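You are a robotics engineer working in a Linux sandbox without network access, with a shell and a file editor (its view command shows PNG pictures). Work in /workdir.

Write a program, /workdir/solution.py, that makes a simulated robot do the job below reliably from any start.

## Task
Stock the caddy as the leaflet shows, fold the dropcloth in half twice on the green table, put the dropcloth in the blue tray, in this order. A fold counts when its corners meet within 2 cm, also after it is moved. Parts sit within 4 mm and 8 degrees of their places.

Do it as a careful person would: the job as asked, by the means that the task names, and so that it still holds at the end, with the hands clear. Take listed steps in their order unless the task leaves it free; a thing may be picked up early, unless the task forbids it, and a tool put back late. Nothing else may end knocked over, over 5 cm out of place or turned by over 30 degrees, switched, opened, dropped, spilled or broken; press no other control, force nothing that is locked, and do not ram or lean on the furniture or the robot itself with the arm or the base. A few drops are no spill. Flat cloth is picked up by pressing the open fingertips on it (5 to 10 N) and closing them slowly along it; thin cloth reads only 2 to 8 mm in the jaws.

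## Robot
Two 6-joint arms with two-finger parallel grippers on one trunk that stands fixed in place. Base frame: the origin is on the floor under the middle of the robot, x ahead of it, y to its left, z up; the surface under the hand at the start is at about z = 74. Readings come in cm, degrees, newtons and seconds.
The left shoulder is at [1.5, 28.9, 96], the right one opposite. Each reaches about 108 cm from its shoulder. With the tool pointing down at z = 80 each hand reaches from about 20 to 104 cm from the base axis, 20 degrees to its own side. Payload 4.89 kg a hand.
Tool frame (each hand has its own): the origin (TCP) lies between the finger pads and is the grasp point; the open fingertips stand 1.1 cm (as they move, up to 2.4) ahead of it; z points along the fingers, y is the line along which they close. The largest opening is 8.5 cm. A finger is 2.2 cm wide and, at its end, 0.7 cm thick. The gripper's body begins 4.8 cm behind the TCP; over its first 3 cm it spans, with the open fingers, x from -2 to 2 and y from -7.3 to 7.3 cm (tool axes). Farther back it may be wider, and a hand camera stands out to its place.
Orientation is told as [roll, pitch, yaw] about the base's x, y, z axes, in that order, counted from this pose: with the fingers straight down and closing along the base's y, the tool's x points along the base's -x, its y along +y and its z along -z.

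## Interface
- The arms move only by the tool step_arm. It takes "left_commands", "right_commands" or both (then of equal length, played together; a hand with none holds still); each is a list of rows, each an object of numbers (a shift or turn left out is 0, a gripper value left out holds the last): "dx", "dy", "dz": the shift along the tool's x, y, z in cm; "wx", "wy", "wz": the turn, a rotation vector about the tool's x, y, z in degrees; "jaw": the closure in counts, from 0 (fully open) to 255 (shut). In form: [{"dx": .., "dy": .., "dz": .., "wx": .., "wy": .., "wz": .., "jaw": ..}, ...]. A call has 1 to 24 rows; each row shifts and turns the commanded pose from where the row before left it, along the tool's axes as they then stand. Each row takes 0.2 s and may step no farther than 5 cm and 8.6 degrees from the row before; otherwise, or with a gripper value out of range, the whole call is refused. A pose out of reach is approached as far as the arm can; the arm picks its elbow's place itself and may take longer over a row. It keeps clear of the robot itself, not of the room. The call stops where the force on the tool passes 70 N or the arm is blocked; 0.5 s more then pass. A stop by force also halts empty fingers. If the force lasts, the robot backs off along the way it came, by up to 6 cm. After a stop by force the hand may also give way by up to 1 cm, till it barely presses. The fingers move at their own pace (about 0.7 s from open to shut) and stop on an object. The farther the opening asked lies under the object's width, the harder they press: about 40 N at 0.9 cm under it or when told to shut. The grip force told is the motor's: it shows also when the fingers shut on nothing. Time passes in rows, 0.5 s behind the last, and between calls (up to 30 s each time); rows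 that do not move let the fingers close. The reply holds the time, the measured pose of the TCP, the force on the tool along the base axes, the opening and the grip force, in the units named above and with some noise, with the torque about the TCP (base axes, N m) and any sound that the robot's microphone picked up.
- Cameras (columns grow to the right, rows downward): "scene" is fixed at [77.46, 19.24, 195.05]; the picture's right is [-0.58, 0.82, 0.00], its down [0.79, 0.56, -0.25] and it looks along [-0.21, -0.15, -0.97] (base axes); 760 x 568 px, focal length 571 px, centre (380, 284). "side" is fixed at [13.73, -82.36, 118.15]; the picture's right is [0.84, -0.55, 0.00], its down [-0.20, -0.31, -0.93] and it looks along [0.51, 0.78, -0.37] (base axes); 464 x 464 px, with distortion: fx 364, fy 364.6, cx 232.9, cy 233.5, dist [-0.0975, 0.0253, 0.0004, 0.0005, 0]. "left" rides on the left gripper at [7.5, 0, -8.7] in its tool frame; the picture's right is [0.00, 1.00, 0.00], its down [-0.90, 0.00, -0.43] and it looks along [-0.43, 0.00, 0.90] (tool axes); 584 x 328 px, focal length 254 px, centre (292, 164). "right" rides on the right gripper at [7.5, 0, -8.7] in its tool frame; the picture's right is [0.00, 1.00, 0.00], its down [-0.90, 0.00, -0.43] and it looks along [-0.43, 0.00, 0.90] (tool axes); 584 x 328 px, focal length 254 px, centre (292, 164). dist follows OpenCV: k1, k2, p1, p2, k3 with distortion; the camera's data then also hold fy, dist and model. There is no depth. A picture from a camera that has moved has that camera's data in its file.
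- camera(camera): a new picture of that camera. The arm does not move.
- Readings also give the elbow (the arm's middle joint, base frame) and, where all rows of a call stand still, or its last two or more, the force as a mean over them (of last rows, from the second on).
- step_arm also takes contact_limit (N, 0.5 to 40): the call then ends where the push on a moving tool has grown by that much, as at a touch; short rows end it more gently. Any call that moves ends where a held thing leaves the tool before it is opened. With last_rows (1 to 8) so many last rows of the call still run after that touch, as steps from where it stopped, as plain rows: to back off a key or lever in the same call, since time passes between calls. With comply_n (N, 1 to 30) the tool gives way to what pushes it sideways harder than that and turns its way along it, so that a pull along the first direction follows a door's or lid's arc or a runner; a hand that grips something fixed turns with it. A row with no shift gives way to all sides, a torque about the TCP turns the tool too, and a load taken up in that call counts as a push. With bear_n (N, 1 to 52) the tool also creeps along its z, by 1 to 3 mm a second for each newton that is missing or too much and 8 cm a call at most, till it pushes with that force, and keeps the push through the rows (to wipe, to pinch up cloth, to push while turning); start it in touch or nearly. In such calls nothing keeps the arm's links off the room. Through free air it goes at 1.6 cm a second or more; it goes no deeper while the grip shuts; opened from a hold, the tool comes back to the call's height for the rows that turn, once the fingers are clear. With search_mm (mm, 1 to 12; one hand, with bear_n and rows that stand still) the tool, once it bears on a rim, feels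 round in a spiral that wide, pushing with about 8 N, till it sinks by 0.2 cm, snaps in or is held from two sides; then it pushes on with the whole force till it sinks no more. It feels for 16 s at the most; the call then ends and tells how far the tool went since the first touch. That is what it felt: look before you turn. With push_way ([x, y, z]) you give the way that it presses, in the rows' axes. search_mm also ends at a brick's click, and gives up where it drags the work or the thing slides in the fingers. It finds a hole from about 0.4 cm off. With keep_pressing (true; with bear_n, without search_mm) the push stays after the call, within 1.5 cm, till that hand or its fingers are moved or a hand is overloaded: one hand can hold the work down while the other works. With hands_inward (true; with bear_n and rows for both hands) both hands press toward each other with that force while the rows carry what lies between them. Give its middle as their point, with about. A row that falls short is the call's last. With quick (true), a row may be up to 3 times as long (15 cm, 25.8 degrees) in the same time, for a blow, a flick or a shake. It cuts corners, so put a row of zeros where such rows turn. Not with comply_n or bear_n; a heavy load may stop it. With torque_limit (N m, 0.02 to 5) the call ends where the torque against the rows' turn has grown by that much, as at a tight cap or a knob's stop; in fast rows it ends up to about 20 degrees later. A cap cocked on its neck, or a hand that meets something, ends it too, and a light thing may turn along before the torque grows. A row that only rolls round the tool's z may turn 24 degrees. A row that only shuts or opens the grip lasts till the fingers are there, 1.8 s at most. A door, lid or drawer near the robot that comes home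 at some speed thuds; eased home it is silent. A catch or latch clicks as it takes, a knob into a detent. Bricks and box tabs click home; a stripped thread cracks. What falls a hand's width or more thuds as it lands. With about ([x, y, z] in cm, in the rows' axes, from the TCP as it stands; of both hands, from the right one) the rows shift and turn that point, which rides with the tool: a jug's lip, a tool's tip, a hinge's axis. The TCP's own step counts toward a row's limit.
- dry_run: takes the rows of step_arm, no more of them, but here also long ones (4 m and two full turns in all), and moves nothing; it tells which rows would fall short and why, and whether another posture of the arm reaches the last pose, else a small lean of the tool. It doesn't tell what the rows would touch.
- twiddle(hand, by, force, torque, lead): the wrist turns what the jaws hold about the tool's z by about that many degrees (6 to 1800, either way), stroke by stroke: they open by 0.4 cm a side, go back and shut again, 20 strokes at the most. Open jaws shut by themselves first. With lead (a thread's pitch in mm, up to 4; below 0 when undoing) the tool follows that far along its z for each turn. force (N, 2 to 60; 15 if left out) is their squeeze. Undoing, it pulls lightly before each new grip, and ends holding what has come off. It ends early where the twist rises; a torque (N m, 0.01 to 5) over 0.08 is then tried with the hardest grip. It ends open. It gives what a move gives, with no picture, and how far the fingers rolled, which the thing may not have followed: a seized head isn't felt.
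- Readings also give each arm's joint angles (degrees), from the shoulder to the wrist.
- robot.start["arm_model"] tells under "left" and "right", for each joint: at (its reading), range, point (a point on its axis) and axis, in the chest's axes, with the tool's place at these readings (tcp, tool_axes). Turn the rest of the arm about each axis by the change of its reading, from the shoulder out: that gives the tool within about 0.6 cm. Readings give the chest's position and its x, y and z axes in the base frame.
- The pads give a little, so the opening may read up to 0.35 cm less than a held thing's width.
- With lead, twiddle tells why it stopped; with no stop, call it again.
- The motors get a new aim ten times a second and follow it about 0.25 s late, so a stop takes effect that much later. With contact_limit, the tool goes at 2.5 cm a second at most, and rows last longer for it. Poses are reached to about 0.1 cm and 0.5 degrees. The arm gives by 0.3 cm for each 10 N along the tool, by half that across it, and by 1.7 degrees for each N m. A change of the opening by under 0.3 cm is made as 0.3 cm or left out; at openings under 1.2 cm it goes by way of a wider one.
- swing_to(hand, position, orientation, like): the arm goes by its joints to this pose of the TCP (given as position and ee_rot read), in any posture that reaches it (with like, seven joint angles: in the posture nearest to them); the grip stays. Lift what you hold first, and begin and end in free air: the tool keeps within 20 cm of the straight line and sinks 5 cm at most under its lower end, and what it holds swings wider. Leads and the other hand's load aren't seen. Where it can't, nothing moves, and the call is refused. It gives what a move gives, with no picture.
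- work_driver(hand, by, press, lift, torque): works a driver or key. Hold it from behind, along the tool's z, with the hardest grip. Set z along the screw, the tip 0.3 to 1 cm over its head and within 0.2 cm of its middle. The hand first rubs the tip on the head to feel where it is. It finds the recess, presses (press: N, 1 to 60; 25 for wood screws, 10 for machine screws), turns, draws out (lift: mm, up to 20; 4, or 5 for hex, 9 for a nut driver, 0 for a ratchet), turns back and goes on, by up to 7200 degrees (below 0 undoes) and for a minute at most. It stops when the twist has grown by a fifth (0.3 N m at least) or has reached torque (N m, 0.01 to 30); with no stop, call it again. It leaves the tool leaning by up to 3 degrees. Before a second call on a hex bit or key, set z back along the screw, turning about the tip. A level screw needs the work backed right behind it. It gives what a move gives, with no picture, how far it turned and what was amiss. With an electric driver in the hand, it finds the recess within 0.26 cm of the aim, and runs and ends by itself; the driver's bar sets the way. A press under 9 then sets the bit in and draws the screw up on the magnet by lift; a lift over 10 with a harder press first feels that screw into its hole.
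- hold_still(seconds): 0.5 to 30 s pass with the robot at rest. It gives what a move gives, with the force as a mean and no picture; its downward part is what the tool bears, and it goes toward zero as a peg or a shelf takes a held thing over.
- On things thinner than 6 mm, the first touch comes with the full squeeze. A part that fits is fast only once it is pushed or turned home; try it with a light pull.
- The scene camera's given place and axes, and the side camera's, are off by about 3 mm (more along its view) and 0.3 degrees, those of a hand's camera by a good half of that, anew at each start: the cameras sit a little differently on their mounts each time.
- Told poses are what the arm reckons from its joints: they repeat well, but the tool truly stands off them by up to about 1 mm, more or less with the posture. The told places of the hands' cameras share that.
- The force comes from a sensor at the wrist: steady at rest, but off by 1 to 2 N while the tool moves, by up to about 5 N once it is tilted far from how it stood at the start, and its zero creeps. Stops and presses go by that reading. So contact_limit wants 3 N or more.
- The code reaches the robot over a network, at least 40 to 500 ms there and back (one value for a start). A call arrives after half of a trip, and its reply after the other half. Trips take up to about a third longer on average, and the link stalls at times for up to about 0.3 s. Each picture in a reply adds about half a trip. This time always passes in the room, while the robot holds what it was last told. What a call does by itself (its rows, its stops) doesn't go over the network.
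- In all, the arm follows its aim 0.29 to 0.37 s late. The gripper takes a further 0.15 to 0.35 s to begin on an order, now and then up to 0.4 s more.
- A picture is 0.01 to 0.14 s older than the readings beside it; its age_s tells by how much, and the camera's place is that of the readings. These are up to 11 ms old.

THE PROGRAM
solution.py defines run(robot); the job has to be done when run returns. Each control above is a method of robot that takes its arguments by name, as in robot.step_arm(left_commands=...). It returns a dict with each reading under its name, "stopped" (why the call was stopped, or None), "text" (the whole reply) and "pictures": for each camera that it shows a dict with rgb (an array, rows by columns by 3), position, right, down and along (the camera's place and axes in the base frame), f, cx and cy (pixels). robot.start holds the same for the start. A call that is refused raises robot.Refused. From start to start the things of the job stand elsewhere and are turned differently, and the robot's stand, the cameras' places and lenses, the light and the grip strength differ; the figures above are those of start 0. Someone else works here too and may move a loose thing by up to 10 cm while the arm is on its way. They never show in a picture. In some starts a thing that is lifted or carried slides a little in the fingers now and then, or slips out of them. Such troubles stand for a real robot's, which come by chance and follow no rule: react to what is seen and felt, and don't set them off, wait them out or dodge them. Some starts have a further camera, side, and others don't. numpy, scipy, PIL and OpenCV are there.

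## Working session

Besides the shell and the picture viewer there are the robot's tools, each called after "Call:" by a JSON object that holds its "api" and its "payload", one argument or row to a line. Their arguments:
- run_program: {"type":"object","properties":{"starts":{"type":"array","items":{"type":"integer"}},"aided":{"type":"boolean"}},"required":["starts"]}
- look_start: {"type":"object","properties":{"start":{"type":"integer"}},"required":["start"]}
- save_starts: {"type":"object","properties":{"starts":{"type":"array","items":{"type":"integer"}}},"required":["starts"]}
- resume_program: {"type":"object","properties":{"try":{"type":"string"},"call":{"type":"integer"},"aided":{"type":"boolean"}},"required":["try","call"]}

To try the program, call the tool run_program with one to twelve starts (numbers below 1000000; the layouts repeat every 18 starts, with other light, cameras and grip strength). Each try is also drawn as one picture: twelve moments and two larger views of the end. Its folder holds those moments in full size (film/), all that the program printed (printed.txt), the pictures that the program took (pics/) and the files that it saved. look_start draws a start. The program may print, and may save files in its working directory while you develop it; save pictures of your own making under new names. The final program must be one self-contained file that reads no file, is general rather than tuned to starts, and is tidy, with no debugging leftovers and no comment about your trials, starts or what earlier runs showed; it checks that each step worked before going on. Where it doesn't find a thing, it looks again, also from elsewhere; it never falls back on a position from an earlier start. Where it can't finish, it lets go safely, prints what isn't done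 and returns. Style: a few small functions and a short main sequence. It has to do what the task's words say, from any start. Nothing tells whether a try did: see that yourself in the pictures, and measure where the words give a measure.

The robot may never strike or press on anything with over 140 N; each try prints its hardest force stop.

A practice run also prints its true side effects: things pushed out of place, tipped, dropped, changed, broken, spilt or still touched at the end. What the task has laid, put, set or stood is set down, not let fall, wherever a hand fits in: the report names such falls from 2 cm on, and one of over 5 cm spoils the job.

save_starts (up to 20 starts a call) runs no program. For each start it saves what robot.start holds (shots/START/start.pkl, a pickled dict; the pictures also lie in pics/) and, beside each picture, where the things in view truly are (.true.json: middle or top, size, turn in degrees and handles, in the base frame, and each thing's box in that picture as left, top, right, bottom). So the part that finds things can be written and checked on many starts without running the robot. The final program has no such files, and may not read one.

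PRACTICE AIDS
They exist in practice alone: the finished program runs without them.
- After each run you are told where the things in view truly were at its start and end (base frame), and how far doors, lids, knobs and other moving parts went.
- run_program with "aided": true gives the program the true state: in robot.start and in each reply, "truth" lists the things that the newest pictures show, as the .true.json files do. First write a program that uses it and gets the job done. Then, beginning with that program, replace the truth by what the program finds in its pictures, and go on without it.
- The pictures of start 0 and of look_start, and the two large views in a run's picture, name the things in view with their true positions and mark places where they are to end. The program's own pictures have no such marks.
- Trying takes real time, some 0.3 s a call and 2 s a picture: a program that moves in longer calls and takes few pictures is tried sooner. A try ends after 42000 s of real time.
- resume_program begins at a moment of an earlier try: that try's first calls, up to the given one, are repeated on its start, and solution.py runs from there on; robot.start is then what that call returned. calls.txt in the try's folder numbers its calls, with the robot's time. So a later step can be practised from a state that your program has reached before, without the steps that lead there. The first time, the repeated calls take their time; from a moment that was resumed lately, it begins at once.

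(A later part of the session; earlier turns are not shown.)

```bash
cd /workdir; ls; cat build.py; cat dev.py; wc -l src/*
```

```text
base.py
build.py
dev.py
ds.py
dv.py
err.pkl
lay.py
lay2.py
layouts.pkl
mont.py
pics
plan.py
runs
shots
solution.py
src
start0
t1.py
t10.py
t2.py
t3.py
t4.py
t5.py
t6.py
t7.py
t8.py
t9.py
v
vis.py
import sys,glob,re
src=''.join(open(f).read() for f in sorted(glob.glob('/workdir/src/p*.py')))
if 'final' in sys.argv: src=re.sub(r'^ *note\(.*\n','',src,flags=re.M)
else:
    src+=open('/workdir/dev.py').read()
    for f in sys.argv[1:]: src+='\n'+open(f).read()
open('/workdir/solution.py','w').write(src); compile(src,'s','exec'); print(src.count('\n'),'lines')

# dev hooks
import pickle as _pk, time as _tm, sys as _sys, builtins as _bi
np.set_printoptions(precision=2,suppress=True,linewidth=200)
_LOG=open('log.txt','w',buffering=1); _T0=_tm.time(); _N=[0]
def _f(x):
    if isinstance(x,(float,np.floating)): return f'{x:.2f}'
    if isinstance(x,(list,tuple)): return '('+' '.join(map(_f,x))+')'
    return str(x)
def _who():
    f=_sys._getframe(2); n=[]
    while f and len(n)<2:
        c=f.f_code.co_name
        if c not in('send','follow','go','move','feel','grip','look','view','_look','<listcomp>','rise'): n.append(c)
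        f=f.f_back
    return n[0]
def note(*a):
    if isinstance(a[0],dict) and 'stopped' in a[0]:
        r=a[0]
        for h in a[1]: _bi.print('  >',_who(),h[0],len(a[1][h]),r[h+'_position'],r[h+'_ee_rot'],'F',r[h+'_ft_force'],'w',r[h+'_grip_width'],r[h+'_grip_force'],'t',r['time_s'],round(_tm.time()-_T0),(r['stopped'] or '')[:110],file=_LOG)
    else: _bi.print(*map(_f,a),file=_LOG)
def print(*a): _bi.print(*a); note('PRINT',*a)
def _look(self,hand):
    r=self.robot.camera(camera=hand); d=r['pictures'][hand]; _N[0]+=1; tag=_who(); self.truth=r.get('truth')
    _pk.dump(dict(pic=d,truth=r.get('truth'),tcp=tuple(self.pose(hand)),w=self.width(hand),tag=tag,hand=hand,err=self.camera_error[hand]),open(f'snap{_N[0]:03d}_{tag}.pkl','wb'))
    note('  snap',_N[0],tag,hand[0])
    return Picture(d,self.pose(hand),self.width(hand)).correct(self.camera_error[hand])
Arms.look=_look
_reaches=Arms.reaches
def _r(self,ways):
    ok=_reaches(self,ways)
    if not ok: note('  unreachable',[(h[0],[p.place for p in w]) for h,w in ways.items()])
    return ok
Arms.reaches=_r
  261 src/p1_core.py
  147 src/p2_vision.py
  169 src/p3_parts.py
  349 src/p4_stock.py
    8 src/p9_main.py
  934 total
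```

```bash
cd /workdir; cat src/p1_core.py
```

```text
"""Stock the paint caddy, fold the dropcloth twice and lay it in the blue tray.

Lengths are in cm, angles in degrees and forces in N. Places are in the base frame.
"""
from collections import namedtuple
from itertools import product

import cv2
import numpy as np
from scipy.spatial.transform import Rotation

LEFT, RIGHT = "left", "right"
TABLE = 74.0
CAMERA_MOUNT = np.array([7.5, 0.0, -8.8])


class Setback(Exception):
    """A step did not work out; it may be tried again."""


class Unfinished(Exception):
    """A step of the job could not be done."""


# ---------------------------------------------------------------- geometry

Pose = namedtuple("Pose", "place axes")
Solid = namedtuple("Solid", "xy yaw half radius bottom top lean", defaults=[0])


def vec(*values):
    return np.hstack(values).astype(float)


def norm(vectors):
    return np.linalg.norm(vectors, axis=-1)


def unit(vectors):
    return vectors / np.maximum(norm(vectors), 1e-9)[..., None]


def wrap(angle, period=360):
    return (angle + period / 2) % period - period / 2


def heading(direction):
    return np.degrees(np.arctan2(direction[1], direction[0]))


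def toward(angle):
    return vec(np.cos(np.radians(angle)), np.sin(np.radians(angle)))


def turn(rotation_vector):
    return Rotation.from_rotvec(rotation_vector, degrees=True).as_matrix()


def spin(yaw):
    return turn([0, 0, yaw])


def tool_axes(yaw=0, pitch=0, roll=0):
    """Axes of a tool that points down at zero angles."""
    return spin(yaw) @ turn([0, pitch, 0]) @ turn([roll, 0, 0]) @ np.diag([-1.0, 1.0, -1.0])


def turn_between(axes, other):
    return Rotation.from_matrix(axes.T @ other).as_rotvec(degrees=True)


def compose(outer, inner):
    return Pose(outer.place + outer.axes @ inner.place, outer.axes @ inner.axes)


def relative(origin, pose):
    return Pose(origin.axes.T @ (pose.place - origin.place), origin.axes.T @ pose.axes)


def shifted(pose, shift):
    return Pose(pose.place + shift, pose.axes)


def at_height(pose, z):
    return Pose(vec(pose.place[:2], z), pose.axes)


def between(start, end, share):
    return Pose(start.place + (end.place - start.place) * share,
                start.axes @ turn(turn_between(start.axes, end.axes) * share))


def spread_out(pose, points):
    """Points given in a pose's own frame, in the base frame."""
    return pose.place + points @ pose.axes.T


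def placed(points, xy, yaw, z=0.0):
    return points @ spin(yaw).T + vec(xy, z)


def gap(points, solids):
    """Distance from each point to the nearest upright rounded box, negative inside one."""
    nearest = np.full(points.shape[:-1], 99.0)
    for solid in solids:
        offset = points[..., :2] - solid.xy - (points[..., 2:] - solid.bottom) * (solid.lean, 0)
        beyond = np.abs(offset @ spin(solid.yaw)[:2, :2]) - solid.half
        side = norm(np.maximum(beyond, 0)) + np.minimum(beyond.max(-1), 0) - solid.radius
        height = np.maximum(points[..., 2] - solid.top, solid.bottom - points[..., 2])
        nearest = np.minimum(nearest, np.maximum(side, height))
    return nearest


def ring(radius, z, x=0.0, y=0.0, count=48):
    """A level circle as edge pieces, each a point and its neighbour along the edge."""
    angle = np.linspace(0, 2 * np.pi, count, endpoint=False)[:, None] + [0, 0.01]
    return np.stack([x + radius * np.cos(angle), y + radius * np.sin(angle), z + 0 * angle], -1)


def line(start, end, spacing=0.4):
    """A straight edge as edge pieces."""
    start, end = vec(*start), vec(*end)
    count = max(2, round(norm(end - start) / spacing))
    share = np.linspace(0, 1, count + 2)[1:-1, None] + [0, 0.001]
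    return start + share[..., None] * (end - start)


def frame(half_x, half_y, z, x=0.0, y=0.0):
    """A level rectangle as edge pieces."""
    corners = [(x + i * half_x, y + j * half_y, z) for i, j in ((1, 1), (-1, 1), (-1, -1), (1, -1))]
    return np.concatenate([line(corners[k - 1], corners[k]) for k in range(4)])


# ---------------------------------------------------------------- the gripper's shape

def fingertip(width):
    """How far the fingertips stand ahead of the TCP at this opening."""
    return float(np.interp(width, [0, 1.8, 3.1, 4.5, 5.8, 7.2, 8.5], [2.47, 2.47, 2.38, 2.24, 1.97, 1.6, 1.13]))


def finger_sections(width):
    """Corners of cross-sections through both fingers, in the tool frame."""
    tip, inner, knuckle = fingertip(width), width / 2, 6.3 + 0.14 * width
    sections = [(tip, 1.1, inner, inner + 0.75), (tip - 0.7, 1.1, inner, inner + 1.35),
                (tip - 2.2, 1.1, inner, inner + 1.35), (tip - 3.8, 1.1, inner, inner + 1.35),
                (tip - 4.7, 1.9, inner, inner + 3.1), (-4.8, 1.9, 0.7, (inner + 3.1 + knuckle) / 2),
                (-6.7, 1.9, 0, knuckle), (-9.6, 1.9, 0, knuckle)]
    return np.array([[[(x, side * y, z) for x in (-half, half) for y in (near, far)]
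                      for z, half, near, far in sections] for side in (-1, 1)])


def hand_points(width):
    """Points on the outside of the gripper, its camera and the wrist, in the tool frame."""
    corners = finger_sections(width).reshape(-1, 4, 3)
    fingers = [(corners[:, i] + corners[:, j]) / 2 for i in range(4) for j in range(i, 4)]
    wrist = [ring(4.3, z, count=12)[:, 0] for z in (-8, -12, -16, -20, -25, -30)]
    camera = list(product((-5.3, 6, 8, 10), (-2.2, 0, 2.2), (-8, -12)))
    return np.concatenate(fingers + wrist + [camera])


# ---------------------------------------------------------------- moving

def row_between(start, end):
    step = vec(relative(start, end).place, turn_between(start.axes, end.axes))
    return dict(zip(("dx", "dy", "dz", "wx", "wy", "wz"), step.tolist()))


def jaw_counts(width):
    return int(np.clip(round((8.52 - width) / 0.0334), 0, 255))


class Arms:
    """Both arms, with the poses they were last told and their latest readings."""

    def __init__(self, robot):
        self.robot, self.reading = robot, robot.start
        self.aim = {hand: self.pose(hand) for hand in (LEFT, RIGHT)}
        self.camera_error = {hand: np.zeros(6) for hand in (LEFT, RIGHT)}

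    def pose(self, hand):
        return Pose(vec(*self.reading[hand + "_position"]), tool_axes(*self.reading[hand + "_ee_rot"][::-1]))

    def width(self, hand):
        return self.reading[hand + "_grip_width"]

    def squeeze(self, hand):
        return self.reading[hand + "_grip_force"]

    def force(self, hand):
        return vec(*self.reading[hand + "_ft_force"])

    def look(self, hand):
        data = self.robot.camera(camera=hand)["pictures"][hand]
        return Picture(data, self.pose(hand), self.width(hand)).correct(self.camera_error[hand])

    def reaches(self, ways):
        """Whether the hands can pass through their lists of poses."""
        rows = {hand + "_commands": [row_between(*pair) for pair in zip([self.aim[hand]] + way, way)]
                for hand, way in ways.items()}
        try:
            return "short" not in self.robot.dry_run(**rows)["text"]
        except self.robot.Refused:
            return False

    def send(self, rows, **options):
        self.reading = self.robot.step_arm(**{hand + "_commands": rows[hand] for hand in rows}, **options)
        note(self.reading, rows, options)

    def follow(self, ways, step=4.5, width=None, **options):
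        """Move the hands together through their lists of poses; tells whether they got to the end."""
        if not self.reaches(ways):
            raise Setback("a pose is out of reach")
        tracks = {hand: [self.aim[hand]] for hand in ways}
        for leg, stride in enumerate(np.broadcast_to(step, len(next(iter(ways.values()))))):
            ends = {hand: (tracks[hand][-1], way[leg]) for hand, way in ways.items()}
            count = 1 + int(max(max(norm(b.place - a.place) / stride, norm(turn_between(a.axes, b.axes)) / 8)
                                for a, b in ends.values()))
            for hand in ways:
                tracks[hand] += [between(*ends[hand], (k + 1) / count) for k in range(count)]
        for first in range(1, len(next(iter(tracks.values()))), 24):
            pieces = {hand: [self.aim[hand]] + track[first:first + 24] for hand, track in tracks.items()}
            jaw = {} if width is None else {"jaw": jaw_counts(width)}
            self.send({hand: [row_between(*pair) | jaw for pair in zip(piece, piece[1:])]
                       for hand, piece in pieces.items()}, **options)
            if not all([self.arrived(hand, piece[-1]) for hand, piece in pieces.items()]):
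                return False
        return True

    def arrived(self, hand, aim):
        """Bring the hand's aim up to date after a call, and tell whether the hand got there."""
        pose = self.pose(hand)
        miss = max(norm(pose.place - aim.place), norm(turn_between(pose.axes, aim.axes)) / 4)
        failed = bool(self.reading["stopped"]) or miss > 1.2
        self.aim[hand] = pose if failed or (miss > 0.2 and norm(self.force(hand)) < 2.5) else aim
        return not failed

    def go(self, ways, **options):
        """Like follow, for moves that nothing should stop."""
        if not self.follow(ways, **options):
            raise Setback(self.reading["stopped"] or "a move fell short")

    def move(self, hand, *poses, **options):
        self.go({hand: list(poses)}, **options)

    def feel(self, hand, *poses, limit=6, step=0.45):
        """Move slowly and stop at a touch; tells whether the way was free."""
        return self.follow({hand: list(poses)}, step=step, contact_limit=limit)

    def grip(self, hands, width):
        self.send({hand: [{"jaw": jaw_counts(width)}] for hand in hands})

    def view(self, hand, eye, yaw=0, pitch=15, width=None):
        """A picture from eye, or from as near to it as the arm reaches."""
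        for lean, back in ((0, 0), (12, 0), (24, 2), (24, 8), (36, 14)):
            axes = tool_axes(yaw, pitch - lean)
            pose = Pose(vec(*eye) - (back, 0, 0) - axes @ CAMERA_MOUNT, axes)
            if self.reaches({hand: [pose]}):
                self.move(hand, pose, width=width)
                break
        return self.look(hand)
```

```bash
cd /workdir; cat src/p2_vision.py src/p3_parts.py
```

```text
# ---------------------------------------------------------------- pictures

PRIOR_WEIGHT = 2.0


class Picture:
    """A picture from a hand's camera, with the fingers masked out."""

    def __init__(self, data, tool, width):
        self.rgb = np.asarray(data["rgb"], np.float32)
        self.tool = tool
        self.told = Pose(vec(*data["position"]), np.array([data[k] for k in ("right", "down", "along")]).T)
        self.focal, self.centre = data["f"], vec(data["cx"], data["cy"])
        self.correct(np.zeros(6))
        self.free = np.ones(self.rgb.shape[:2], np.uint8)
        for finger in self.pixels(tool.place + finger_sections(width) @ tool.axes.T):
            for pair in zip(finger, finger[1:]):
                cv2.fillConvexPoly(self.free, cv2.convexHull(np.concatenate(pair).astype(np.int32)), 0)
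        self.free = cv2.erode(self.free, np.ones((11, 11), np.uint8))

    def correct(self, error):
        """Allow for the camera's shift and turn on its mount."""
        self.eye = self.told.place + self.told.axes @ error[:3]
        self.axes = self.told.axes @ turn(error[3:])
        return self

    def pixels(self, points):
        local = (points - self.eye) @ self.axes
        return self.centre + self.focal * local[..., :2] / np.maximum(local[..., 2:], 0.1)

    def shows(self, points, solids=()):
        """Which points are in the picture and hidden neither by the fingers nor by the solids."""
        seen = sample(self.free, self.pixels(points), cv2.BORDER_CONSTANT) > 0
        if solids:
            sight = points[:, None] + unit(self.eye - points)[:, None] * np.arange(0.6, 16, 0.4)[:, None]
            seen &= gap(sight, solids).min(1) > 0.15
        return seen

    def colours(self, points):
        return sample(self.rgb, self.pixels(points))


def sample(image, pixels, border=cv2.BORDER_REPLICATE):
    grid = (pixels - 0.5).reshape(len(pixels), -1, 2).astype(np.float32)
    values = cv2.remap(image, grid, None, cv2.INTER_LINEAR, borderMode=border)
    return values.reshape(pixels.shape[:-1] + image.shape[2:])


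def level_grid(centre, half, z, cell):
    """Points of a level grid; its rows run along x and its columns along y."""
    x, y = (c + np.arange(-h, h + cell / 2, cell) for c, h in zip(centre, half))
    return np.stack(np.meshgrid(x, y, [z], indexing="ij"), -1)[:, :, 0]


def edge_directions(picture, grid):
    """The doubled direction of the colour edges on a grid, as complex numbers no longer than 1."""
    image = np.log(cv2.GaussianBlur(picture.rgb, (0, 0), 0.8) + 12)
    view = sample(image, picture.pixels(grid))
    slope = np.gradient(view, axis=0) + 1j * np.gradient(view, axis=1)
    energy = (np.abs(slope) ** 2).sum(-1)
    seen = picture.shows(grid)
    noise = 12 * np.median(energy[seen]) if seen.any() else 1
    return seen * (slope ** 2).sum(-1) / (energy + noise + 1e-9), seen.astype(np.float32)


def match_level(pictures, grid, outline, yaws):
    """For each yaw and grid point: how many pieces of a level outline lie on edges, and how many are seen."""
    cell = grid[1, 0, 0] - grid[0, 0, 0]
    field, cover = map(sum, zip(*(edge_directions(picture, grid) for picture in pictures)))
    size = int(norm(outline[..., :2]).max() / cell) + 1
    sums = []
    for yaw in yaws:
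        edges = placed(outline, (0, 0), yaw)
        along = unit(edges[:, 1] - edges[:, 0]) @ (1, 1j, 0)
        kernel = np.zeros((2 * size + 1,) * 2, complex)
        kernel[tuple(np.round(edges[:, 0, :2].T / cell).astype(int) + size)] = -along ** 2
        sums.append((correlate(field.real, kernel.real) + correlate(field.imag, kernel.imag),
                     np.maximum(correlate(cover, np.abs(kernel)), 0.7 * np.abs(kernel).sum())))
    return np.array(sums)


def correlate(image, kernel):
    return cv2.filter2D(image.astype(np.float32), -1, kernel.astype(np.float32), borderType=cv2.BORDER_CONSTANT)


def best_matches(pictures, centre, half, cell, outline, yaws=(0,), count=1):
    """The best separate places in a region for an outline made of level edges, as (score, xy, yaw)."""
    grid = level_grid(centre, np.add(half, norm(outline[..., :2]).max()), 0, cell)
    levels = np.round(outline[:, 0, 2] * 2)
    sums = sum(match_level(pictures, grid + vec(0, 0, part[:, 0, 2].mean()), part, yaws)
               for part in (outline[levels == level] for level in set(levels)))
    scores = sums[:, 0] / sums[:, 1]
    score = np.where((np.abs(grid[..., :2] - centre) <= half).all(-1), scores.max(0), -1)
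    matches = []
    for _ in range(count):
        peak = np.unravel_index(score.argmax(), score.shape)
        matches.append((score[peak], grid[peak][:2], yaws[scores.argmax(0)[peak]]))
        score[norm(grid - grid[peak]) < 1.5] = -1
    return matches


def nearest_edges(picture, edges, reach):
    """For each edge piece: the colour edge across it in the picture, its normal and its weight."""
    pixels = picture.pixels(edges)
    along = unit(pixels[:, 1] - pixels[:, 0])
    normal = along @ [[0, 1], [-1, 0]]
    steps = np.arange(-reach - 1.5, reach + 1.6, 0.5)
    strip = normal[:, None, None] * steps[:, None, None] + along[:, None, None] * vec(-2, -1, 0, 1, 2)[:, None]
    profile = sample(picture.rgb, pixels[:, :1, None] + strip).mean(2)
    slope, steps = norm(profile[:, 4:] - profile[:, :-4]), steps[2:-2]
    before, middle, after = slope[:, :-2], slope[:, 1:-1], slope[:, 2:]
    peaks = middle * (middle >= np.maximum(before, after)) * np.exp(-(steps[1:-1] / reach) ** 2)
    best = np.arange(len(edges)), peaks.argmax(1)
    offset = steps[1:-1][best[1]] + 0.25 * ((after - before) / (2 * middle - before - after + 1e-6))[best].clip(-1, 1)
    weight = (peaks[best] > 0) * middle[best] ** 2 / (middle[best] ** 2 + 8 ** 2)
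    return pixels[:, 0] + normal * offset[:, None], normal, weight


def fit_edges(model, guess, spread, solids=(), reaches=(5, 3, 2)):
    """Fit the numbers of model(numbers) -> [(picture, edge pieces)] to the pictures' edges.

    Returns the numbers and the share of the visible edge pieces that agree with them.
    """
    numbers = np.array(guess, float)

    def misfits(trial):
        return np.concatenate([((picture.pixels(edges[seen, 0]) - target) * normal).sum(1)
                               for (picture, edges), (seen, target, normal, _) in zip(model(trial), found)])

    for reach in reaches:
        found = []
        for picture, edges in model(numbers):
            seen = picture.shows(edges[:, 0], solids)
            found.append((seen, *(values[seen] for values in nearest_edges(picture, edges, reach))))
        weight = np.concatenate([entry[3] for entry in found])
        if len(weight) < 15:
            return numbers, 0.0
        for _ in range(4):
            misfit = misfits(numbers)
            slopes = np.transpose([(misfits(numbers + step) - misfit) * 100 for step in np.diag(spread) / 100])
            trust = weight / (1 + (misfit * 4 / reach) ** 2)
            curvature = slopes.T * trust @ slopes + np.eye(len(numbers)) * PRIOR_WEIGHT
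            pull = slopes.T * trust @ misfit + (numbers - guess) / spread * PRIOR_WEIGHT
            numbers = numbers - np.linalg.solve(curvature, pull) * spread
    return numbers, float(np.mean(weight * (np.abs(misfits(numbers)) < 1.2)))


# ---------------------------------------------------------------- the caddy and its parts

Shape = namedtuple("Shape", "half radius height top spots tolerance width depth")

POT = Shape((0, 0), 2.17, 5.8, np.concatenate([ring(1.81, 5.84), ring(2.19, 5.78)]), ring(1.2, 5.8),
            (0.22, 0.22, 2.5), 4.48, 2.2)
SLEEVE = Shape((0, 0), 1.745, 10, np.concatenate([ring(1.74, 10), ring(0.44, 9.83, count=12)]), ring(1.1, 10),
               (0.32, 0.4, 2.5), 3.5, 3.6)
BOTTLE = Shape((0, 0), 1.78, 10, ring(1.055, 10), ring(0.6, 10), (0.4, 0.8, 9), 3.5, 4.8)
TAPE = Shape((0, 0), 5.0, 3.6, np.concatenate([ring(5, 3.6, count=72), ring(3.8, 3.6)]), ring(4.45, 3.6),
             (0.25, 0.25, 2.5), 1.24, 1.7)
BLOCK = Shape((4.62, 1.24), 0, 6.6, frame(4.62, 1.24, 6.56), frame(3.5, 0.6, 6.6), (0.1, 0.12, 1.2), 2.5, 3.0)

WELL_X, WELLS_Y = -4.6, (9.6, 3.2, -3.2, -9.6)
HUB, SLOT, PEGS = (4.0, 0.0), (3.8, -10.0), ((6.8, 9.81), (1.0, 9.81))
CADDY_FLOOR, CADDY_TOP = TABLE + 0.9, TABLE + 3.0
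SHELF_TOP = TABLE + 10.0
GOOD_FIT, FAIR_FIT = 0.72, 0.52
STANDING = (1, 1, 0.01, 0.03, 0.03, 5)
CADDY_FRONT = np.concatenate([frame(0.81, 2.6, CADDY_TOP, -8.13, y) for y in WELLS_Y]
                             + [ring(2.3, CADDY_TOP, WELL_X, y, 32) for y in WELLS_Y]
                             + [frame(3.8, 13.02, CADDY_TOP, -5.41)])
CADDY_EDGES = np.concatenate([CADDY_FRONT, ring(3.62, TABLE + 2.35, *HUB), ring(1.95, TABLE + 2.35, *HUB, 32),
                              line((9.2, -7, CADDY_FLOOR), (9.2, 13, CADDY_FLOOR)),
                              line((-1, 13, CADDY_FLOOR), (9.2, 13, CADDY_FLOOR))])


def tint(colour):
    """Redness, blueness and brightness of a colour, on a log scale."""
    red, green, blue = np.log(np.moveaxis(colour, -1, 0) + 4)
    return np.stack([red - green, blue - green, (red + green + blue) / 3], -1)


def patch_tints(picture, caddy):
    """The tints of the colour patches in front of the wells."""
    spots = [placed(frame(0.4, 2, CADDY_TOP, -8.13, y)[:, 0], caddy[:2], caddy[2]) for y in WELLS_Y]
    return tint(np.array([np.median(picture.colours(points), axis=0) for points in spots]))


def outline(shape, eye):
    """The edges of a part that can be seen from eye, all in the part's own frame."""
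    body = 7.6 if shape is BOTTLE else 4.2 if shape is POT else shape.height
    if shape is BLOCK:
        foot = frame(*shape.half, 0.05)
        corners = [vec(4.6, 1.16) * sign for sign in product((-1, 1), repeat=2)]
        corners = [corner for corner in corners if ((eye[:2] - corner) * corner > 0).any()]
    else:
        foot = ring(shape.radius, 0.05, count=72)
        aside = np.degrees(np.arccos(min(1, shape.radius / norm(eye[:2]))))
        corners = [shape.radius * toward(heading(eye) + side * aside) for side in (-1, 1) if aside]
    outward = (foot[:, 1] - foot[:, 0])[:, [1, 0]] * (1, -1)
    foot = foot[(outward * (eye - foot[:, 0])[:, :2]).sum(1) > 0]
    return np.concatenate([shape.top, foot] + [line((*c, 0), (*c, body)) for c in corners])


def fit_part(pictures, shape, pose, spread, solids=()):
    """Refine a part's pose (the middle of its foot, and its axes); returns it with the fit's quality.

    The spread allows for shifts and turns along the tool's axes and for a squeeze between its fingers.
    """
    outlines = [outline(shape, (picture.eye - pose.place) @ pose.axes) for picture in pictures]
    tcp, (_, across, _) = pictures[0].tool.place, pictures[0].tool.axes.T
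    axes = pictures[0].tool.axes if len(spread) > 6 else np.eye(3)
    pivot = tcp if len(spread) > 6 else pose.place

    def moved(numbers):
        rotation = turn(axes @ numbers[3:6])
        return Pose(pivot + axes @ numbers[:3] + rotation @ (pose.place - pivot), rotation @ pose.axes)

    def model(numbers):
        trial = moved(numbers)
        shapes = [spread_out(trial, edges) for edges in outlines]
        return [(picture, edges - numbers[6:].sum() * ((edges - tcp) @ across)[..., None] * across)
                for picture, edges in zip(pictures, shapes)]

    guess = vec(np.zeros(6), spread[6:])
    numbers, quality = fit_edges(model, guess, vec(*spread), solids, (7, 5, 3, 2))
    return moved(numbers), quality


def best_fit(pictures, shape, poses, spread, solids=()):
    """Fit a part from one guess after another until a fit is clearly good."""
    best = poses[0], 0.0
    for pose in poses:
        best = max(best, fit_part(pictures, shape, pose, spread, solids), key=lambda fit: fit[1])
        if best[1] > GOOD_FIT:
            break
    return best


def has_colour(pictures, part, pose):
    """Whether the top of a thing at this pose has the part's colour rather than that of one like it."""
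    spots = spread_out(pose, part.shape.spots[:, 0])
    colours = np.concatenate([picture.colours(spots)[picture.shows(spots)] for picture in pictures])
    if len(colours) < 8:
        return False
    misses = norm((tint(np.median(colours, axis=0)) - [part.tint, *part.rivals]) / part.shape.tolerance)
    return misses[0] < 1 and misses[0] == misses.min()


def find_standing(pictures, part, centre, half, cell):
    """Poses at which such a part stands upright in a region, the best first."""
    shape, found = part.shape, []
    yaws = range(-90, 90, 4) if shape is BLOCK else (0,)
    for score, xy, yaw in best_matches(pictures, centre, half, cell, shape.top + (0, 0, TABLE), yaws, 14):
        poses = [Pose(vec(xy + shift, TABLE), spin(yaw)) for shift in around(0.45)]
        if score > 0.2 and has_colour(pictures, part, poses[0]):
            pose, quality = best_fit(pictures, shape, poses, STANDING)
            found.append((score + quality, Pose(vec(pose.place[:2], TABLE), spin(heading(pose.axes[:, 0])))))
    note("found", part.name, [(round(score, 2), pose.place[:2]) for score, pose in found[:3]])
    return [pose for score, pose in sorted(found, key=lambda entry: -entry[0]) if score > 1]


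def around(distance):
    return [vec(0, 0)] + [distance * toward(angle) for angle in (0, 180, 90, 270, 45, 225, 135, 315)]


def find_in_hand(picture, shape, held):
    """A held part's pose in the tool frame, starting from its last known one, and the fit's quality."""
    tool = picture.tool
    guesses = [Pose(turn([0, lean, 0]) @ held.place + (shift, 0, slide), turn([0, lean, 0]) @ held.axes)
               for lean in (0, -8, 8, -16, 16) for slide in (0, 0.6, 1.2) for shift in (0, -0.4, 0.4)]
    spread = (0.2, 0.05, 0.1, 0.3, 1, 2 if shape is TAPE else 0.3, 0.06 if shape is TAPE else 1e-4)
    pose, quality = best_fit([picture], shape, [compose(tool, guess) for guess in guesses], spread)
    return relative(tool, pose), quality


def find_caddy(pictures, centre, half):
    """The caddy's x, y and yaw in a region, or None."""
    score, xy, yaw = best_matches(pictures, centre, half, 0.2, CADDY_FRONT, range(-45, 46, 3))[0]
    caddy, quality = fit_caddy(pictures, vec(xy, yaw))
    note("caddy found", score, caddy, quality)
    return caddy if quality > 0.6 else None


def fit_caddy(pictures, caddy, solids=()):
    def model(numbers):
        return [(picture, placed(CADDY_EDGES, numbers[:2], numbers[2])) for picture in pictures]

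    return fit_edges(model, caddy, vec(1, 1, 3), solids, (7, 5, 3, 2))


def calibrate(pictures, caddy):
    """The caddy's pose and how the camera sits on its mount, from views of the caddy from several sides."""
    def model(numbers):
        return [(picture.correct(numbers[3:]), placed(CADDY_EDGES, numbers[:2], numbers[2])) for picture in pictures]

    spread = vec(1, 1, 3, 0.2, 0.2, 0.2, 0.3, 0.3, 0.3)
    numbers, quality = fit_edges(model, vec(caddy, np.zeros(6)), spread, (), (7, 5, 3, 2))
    note("calibrated", numbers, quality)
    if quality < 0.65:
        raise Setback("the views of the caddy do not agree")
    return numbers[:3], numbers[3:]


def find_furniture(pictures, caddy):
    """The table's near right corner and the middle of the leaflet shelf's front edge."""
    corner = np.concatenate([line((0, 0, TABLE), (0, 50, TABLE)), line((0, 0, TABLE), (35, 0, TABLE))])
    front = np.concatenate([line((0, -22, SHELF_TOP), (0, 22, SHELF_TOP)),
                            line((0, -22, SHELF_TOP - 1.8), (0, 22, SHELF_TOP - 1.8)),
                            line((1.05, -20, SHELF_TOP), (1.05, 20, SHELF_TOP))])
    end = np.concatenate([line((0, 22.4, SHELF_TOP), (3.5, 22.4, SHELF_TOP), 0.2),
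                          line((0, -22.4, SHELF_TOP), (2, -22.4, SHELF_TOP), 0.2),
                          line((0, 20.4, SHELF_TOP), (0, 22.4, SHELF_TOP), 0.2)])
    table = best_matches(pictures, caddy[:2] + (-19, -24), (9, 11), 0.25, corner)[0][1]
    shelf = best_matches(pictures, table + (48, 23), (8, 1), 0.15, front)[0][1]
    return table, best_matches(pictures, shelf, (0.08, 10), 0.15, end)[0][1]
```

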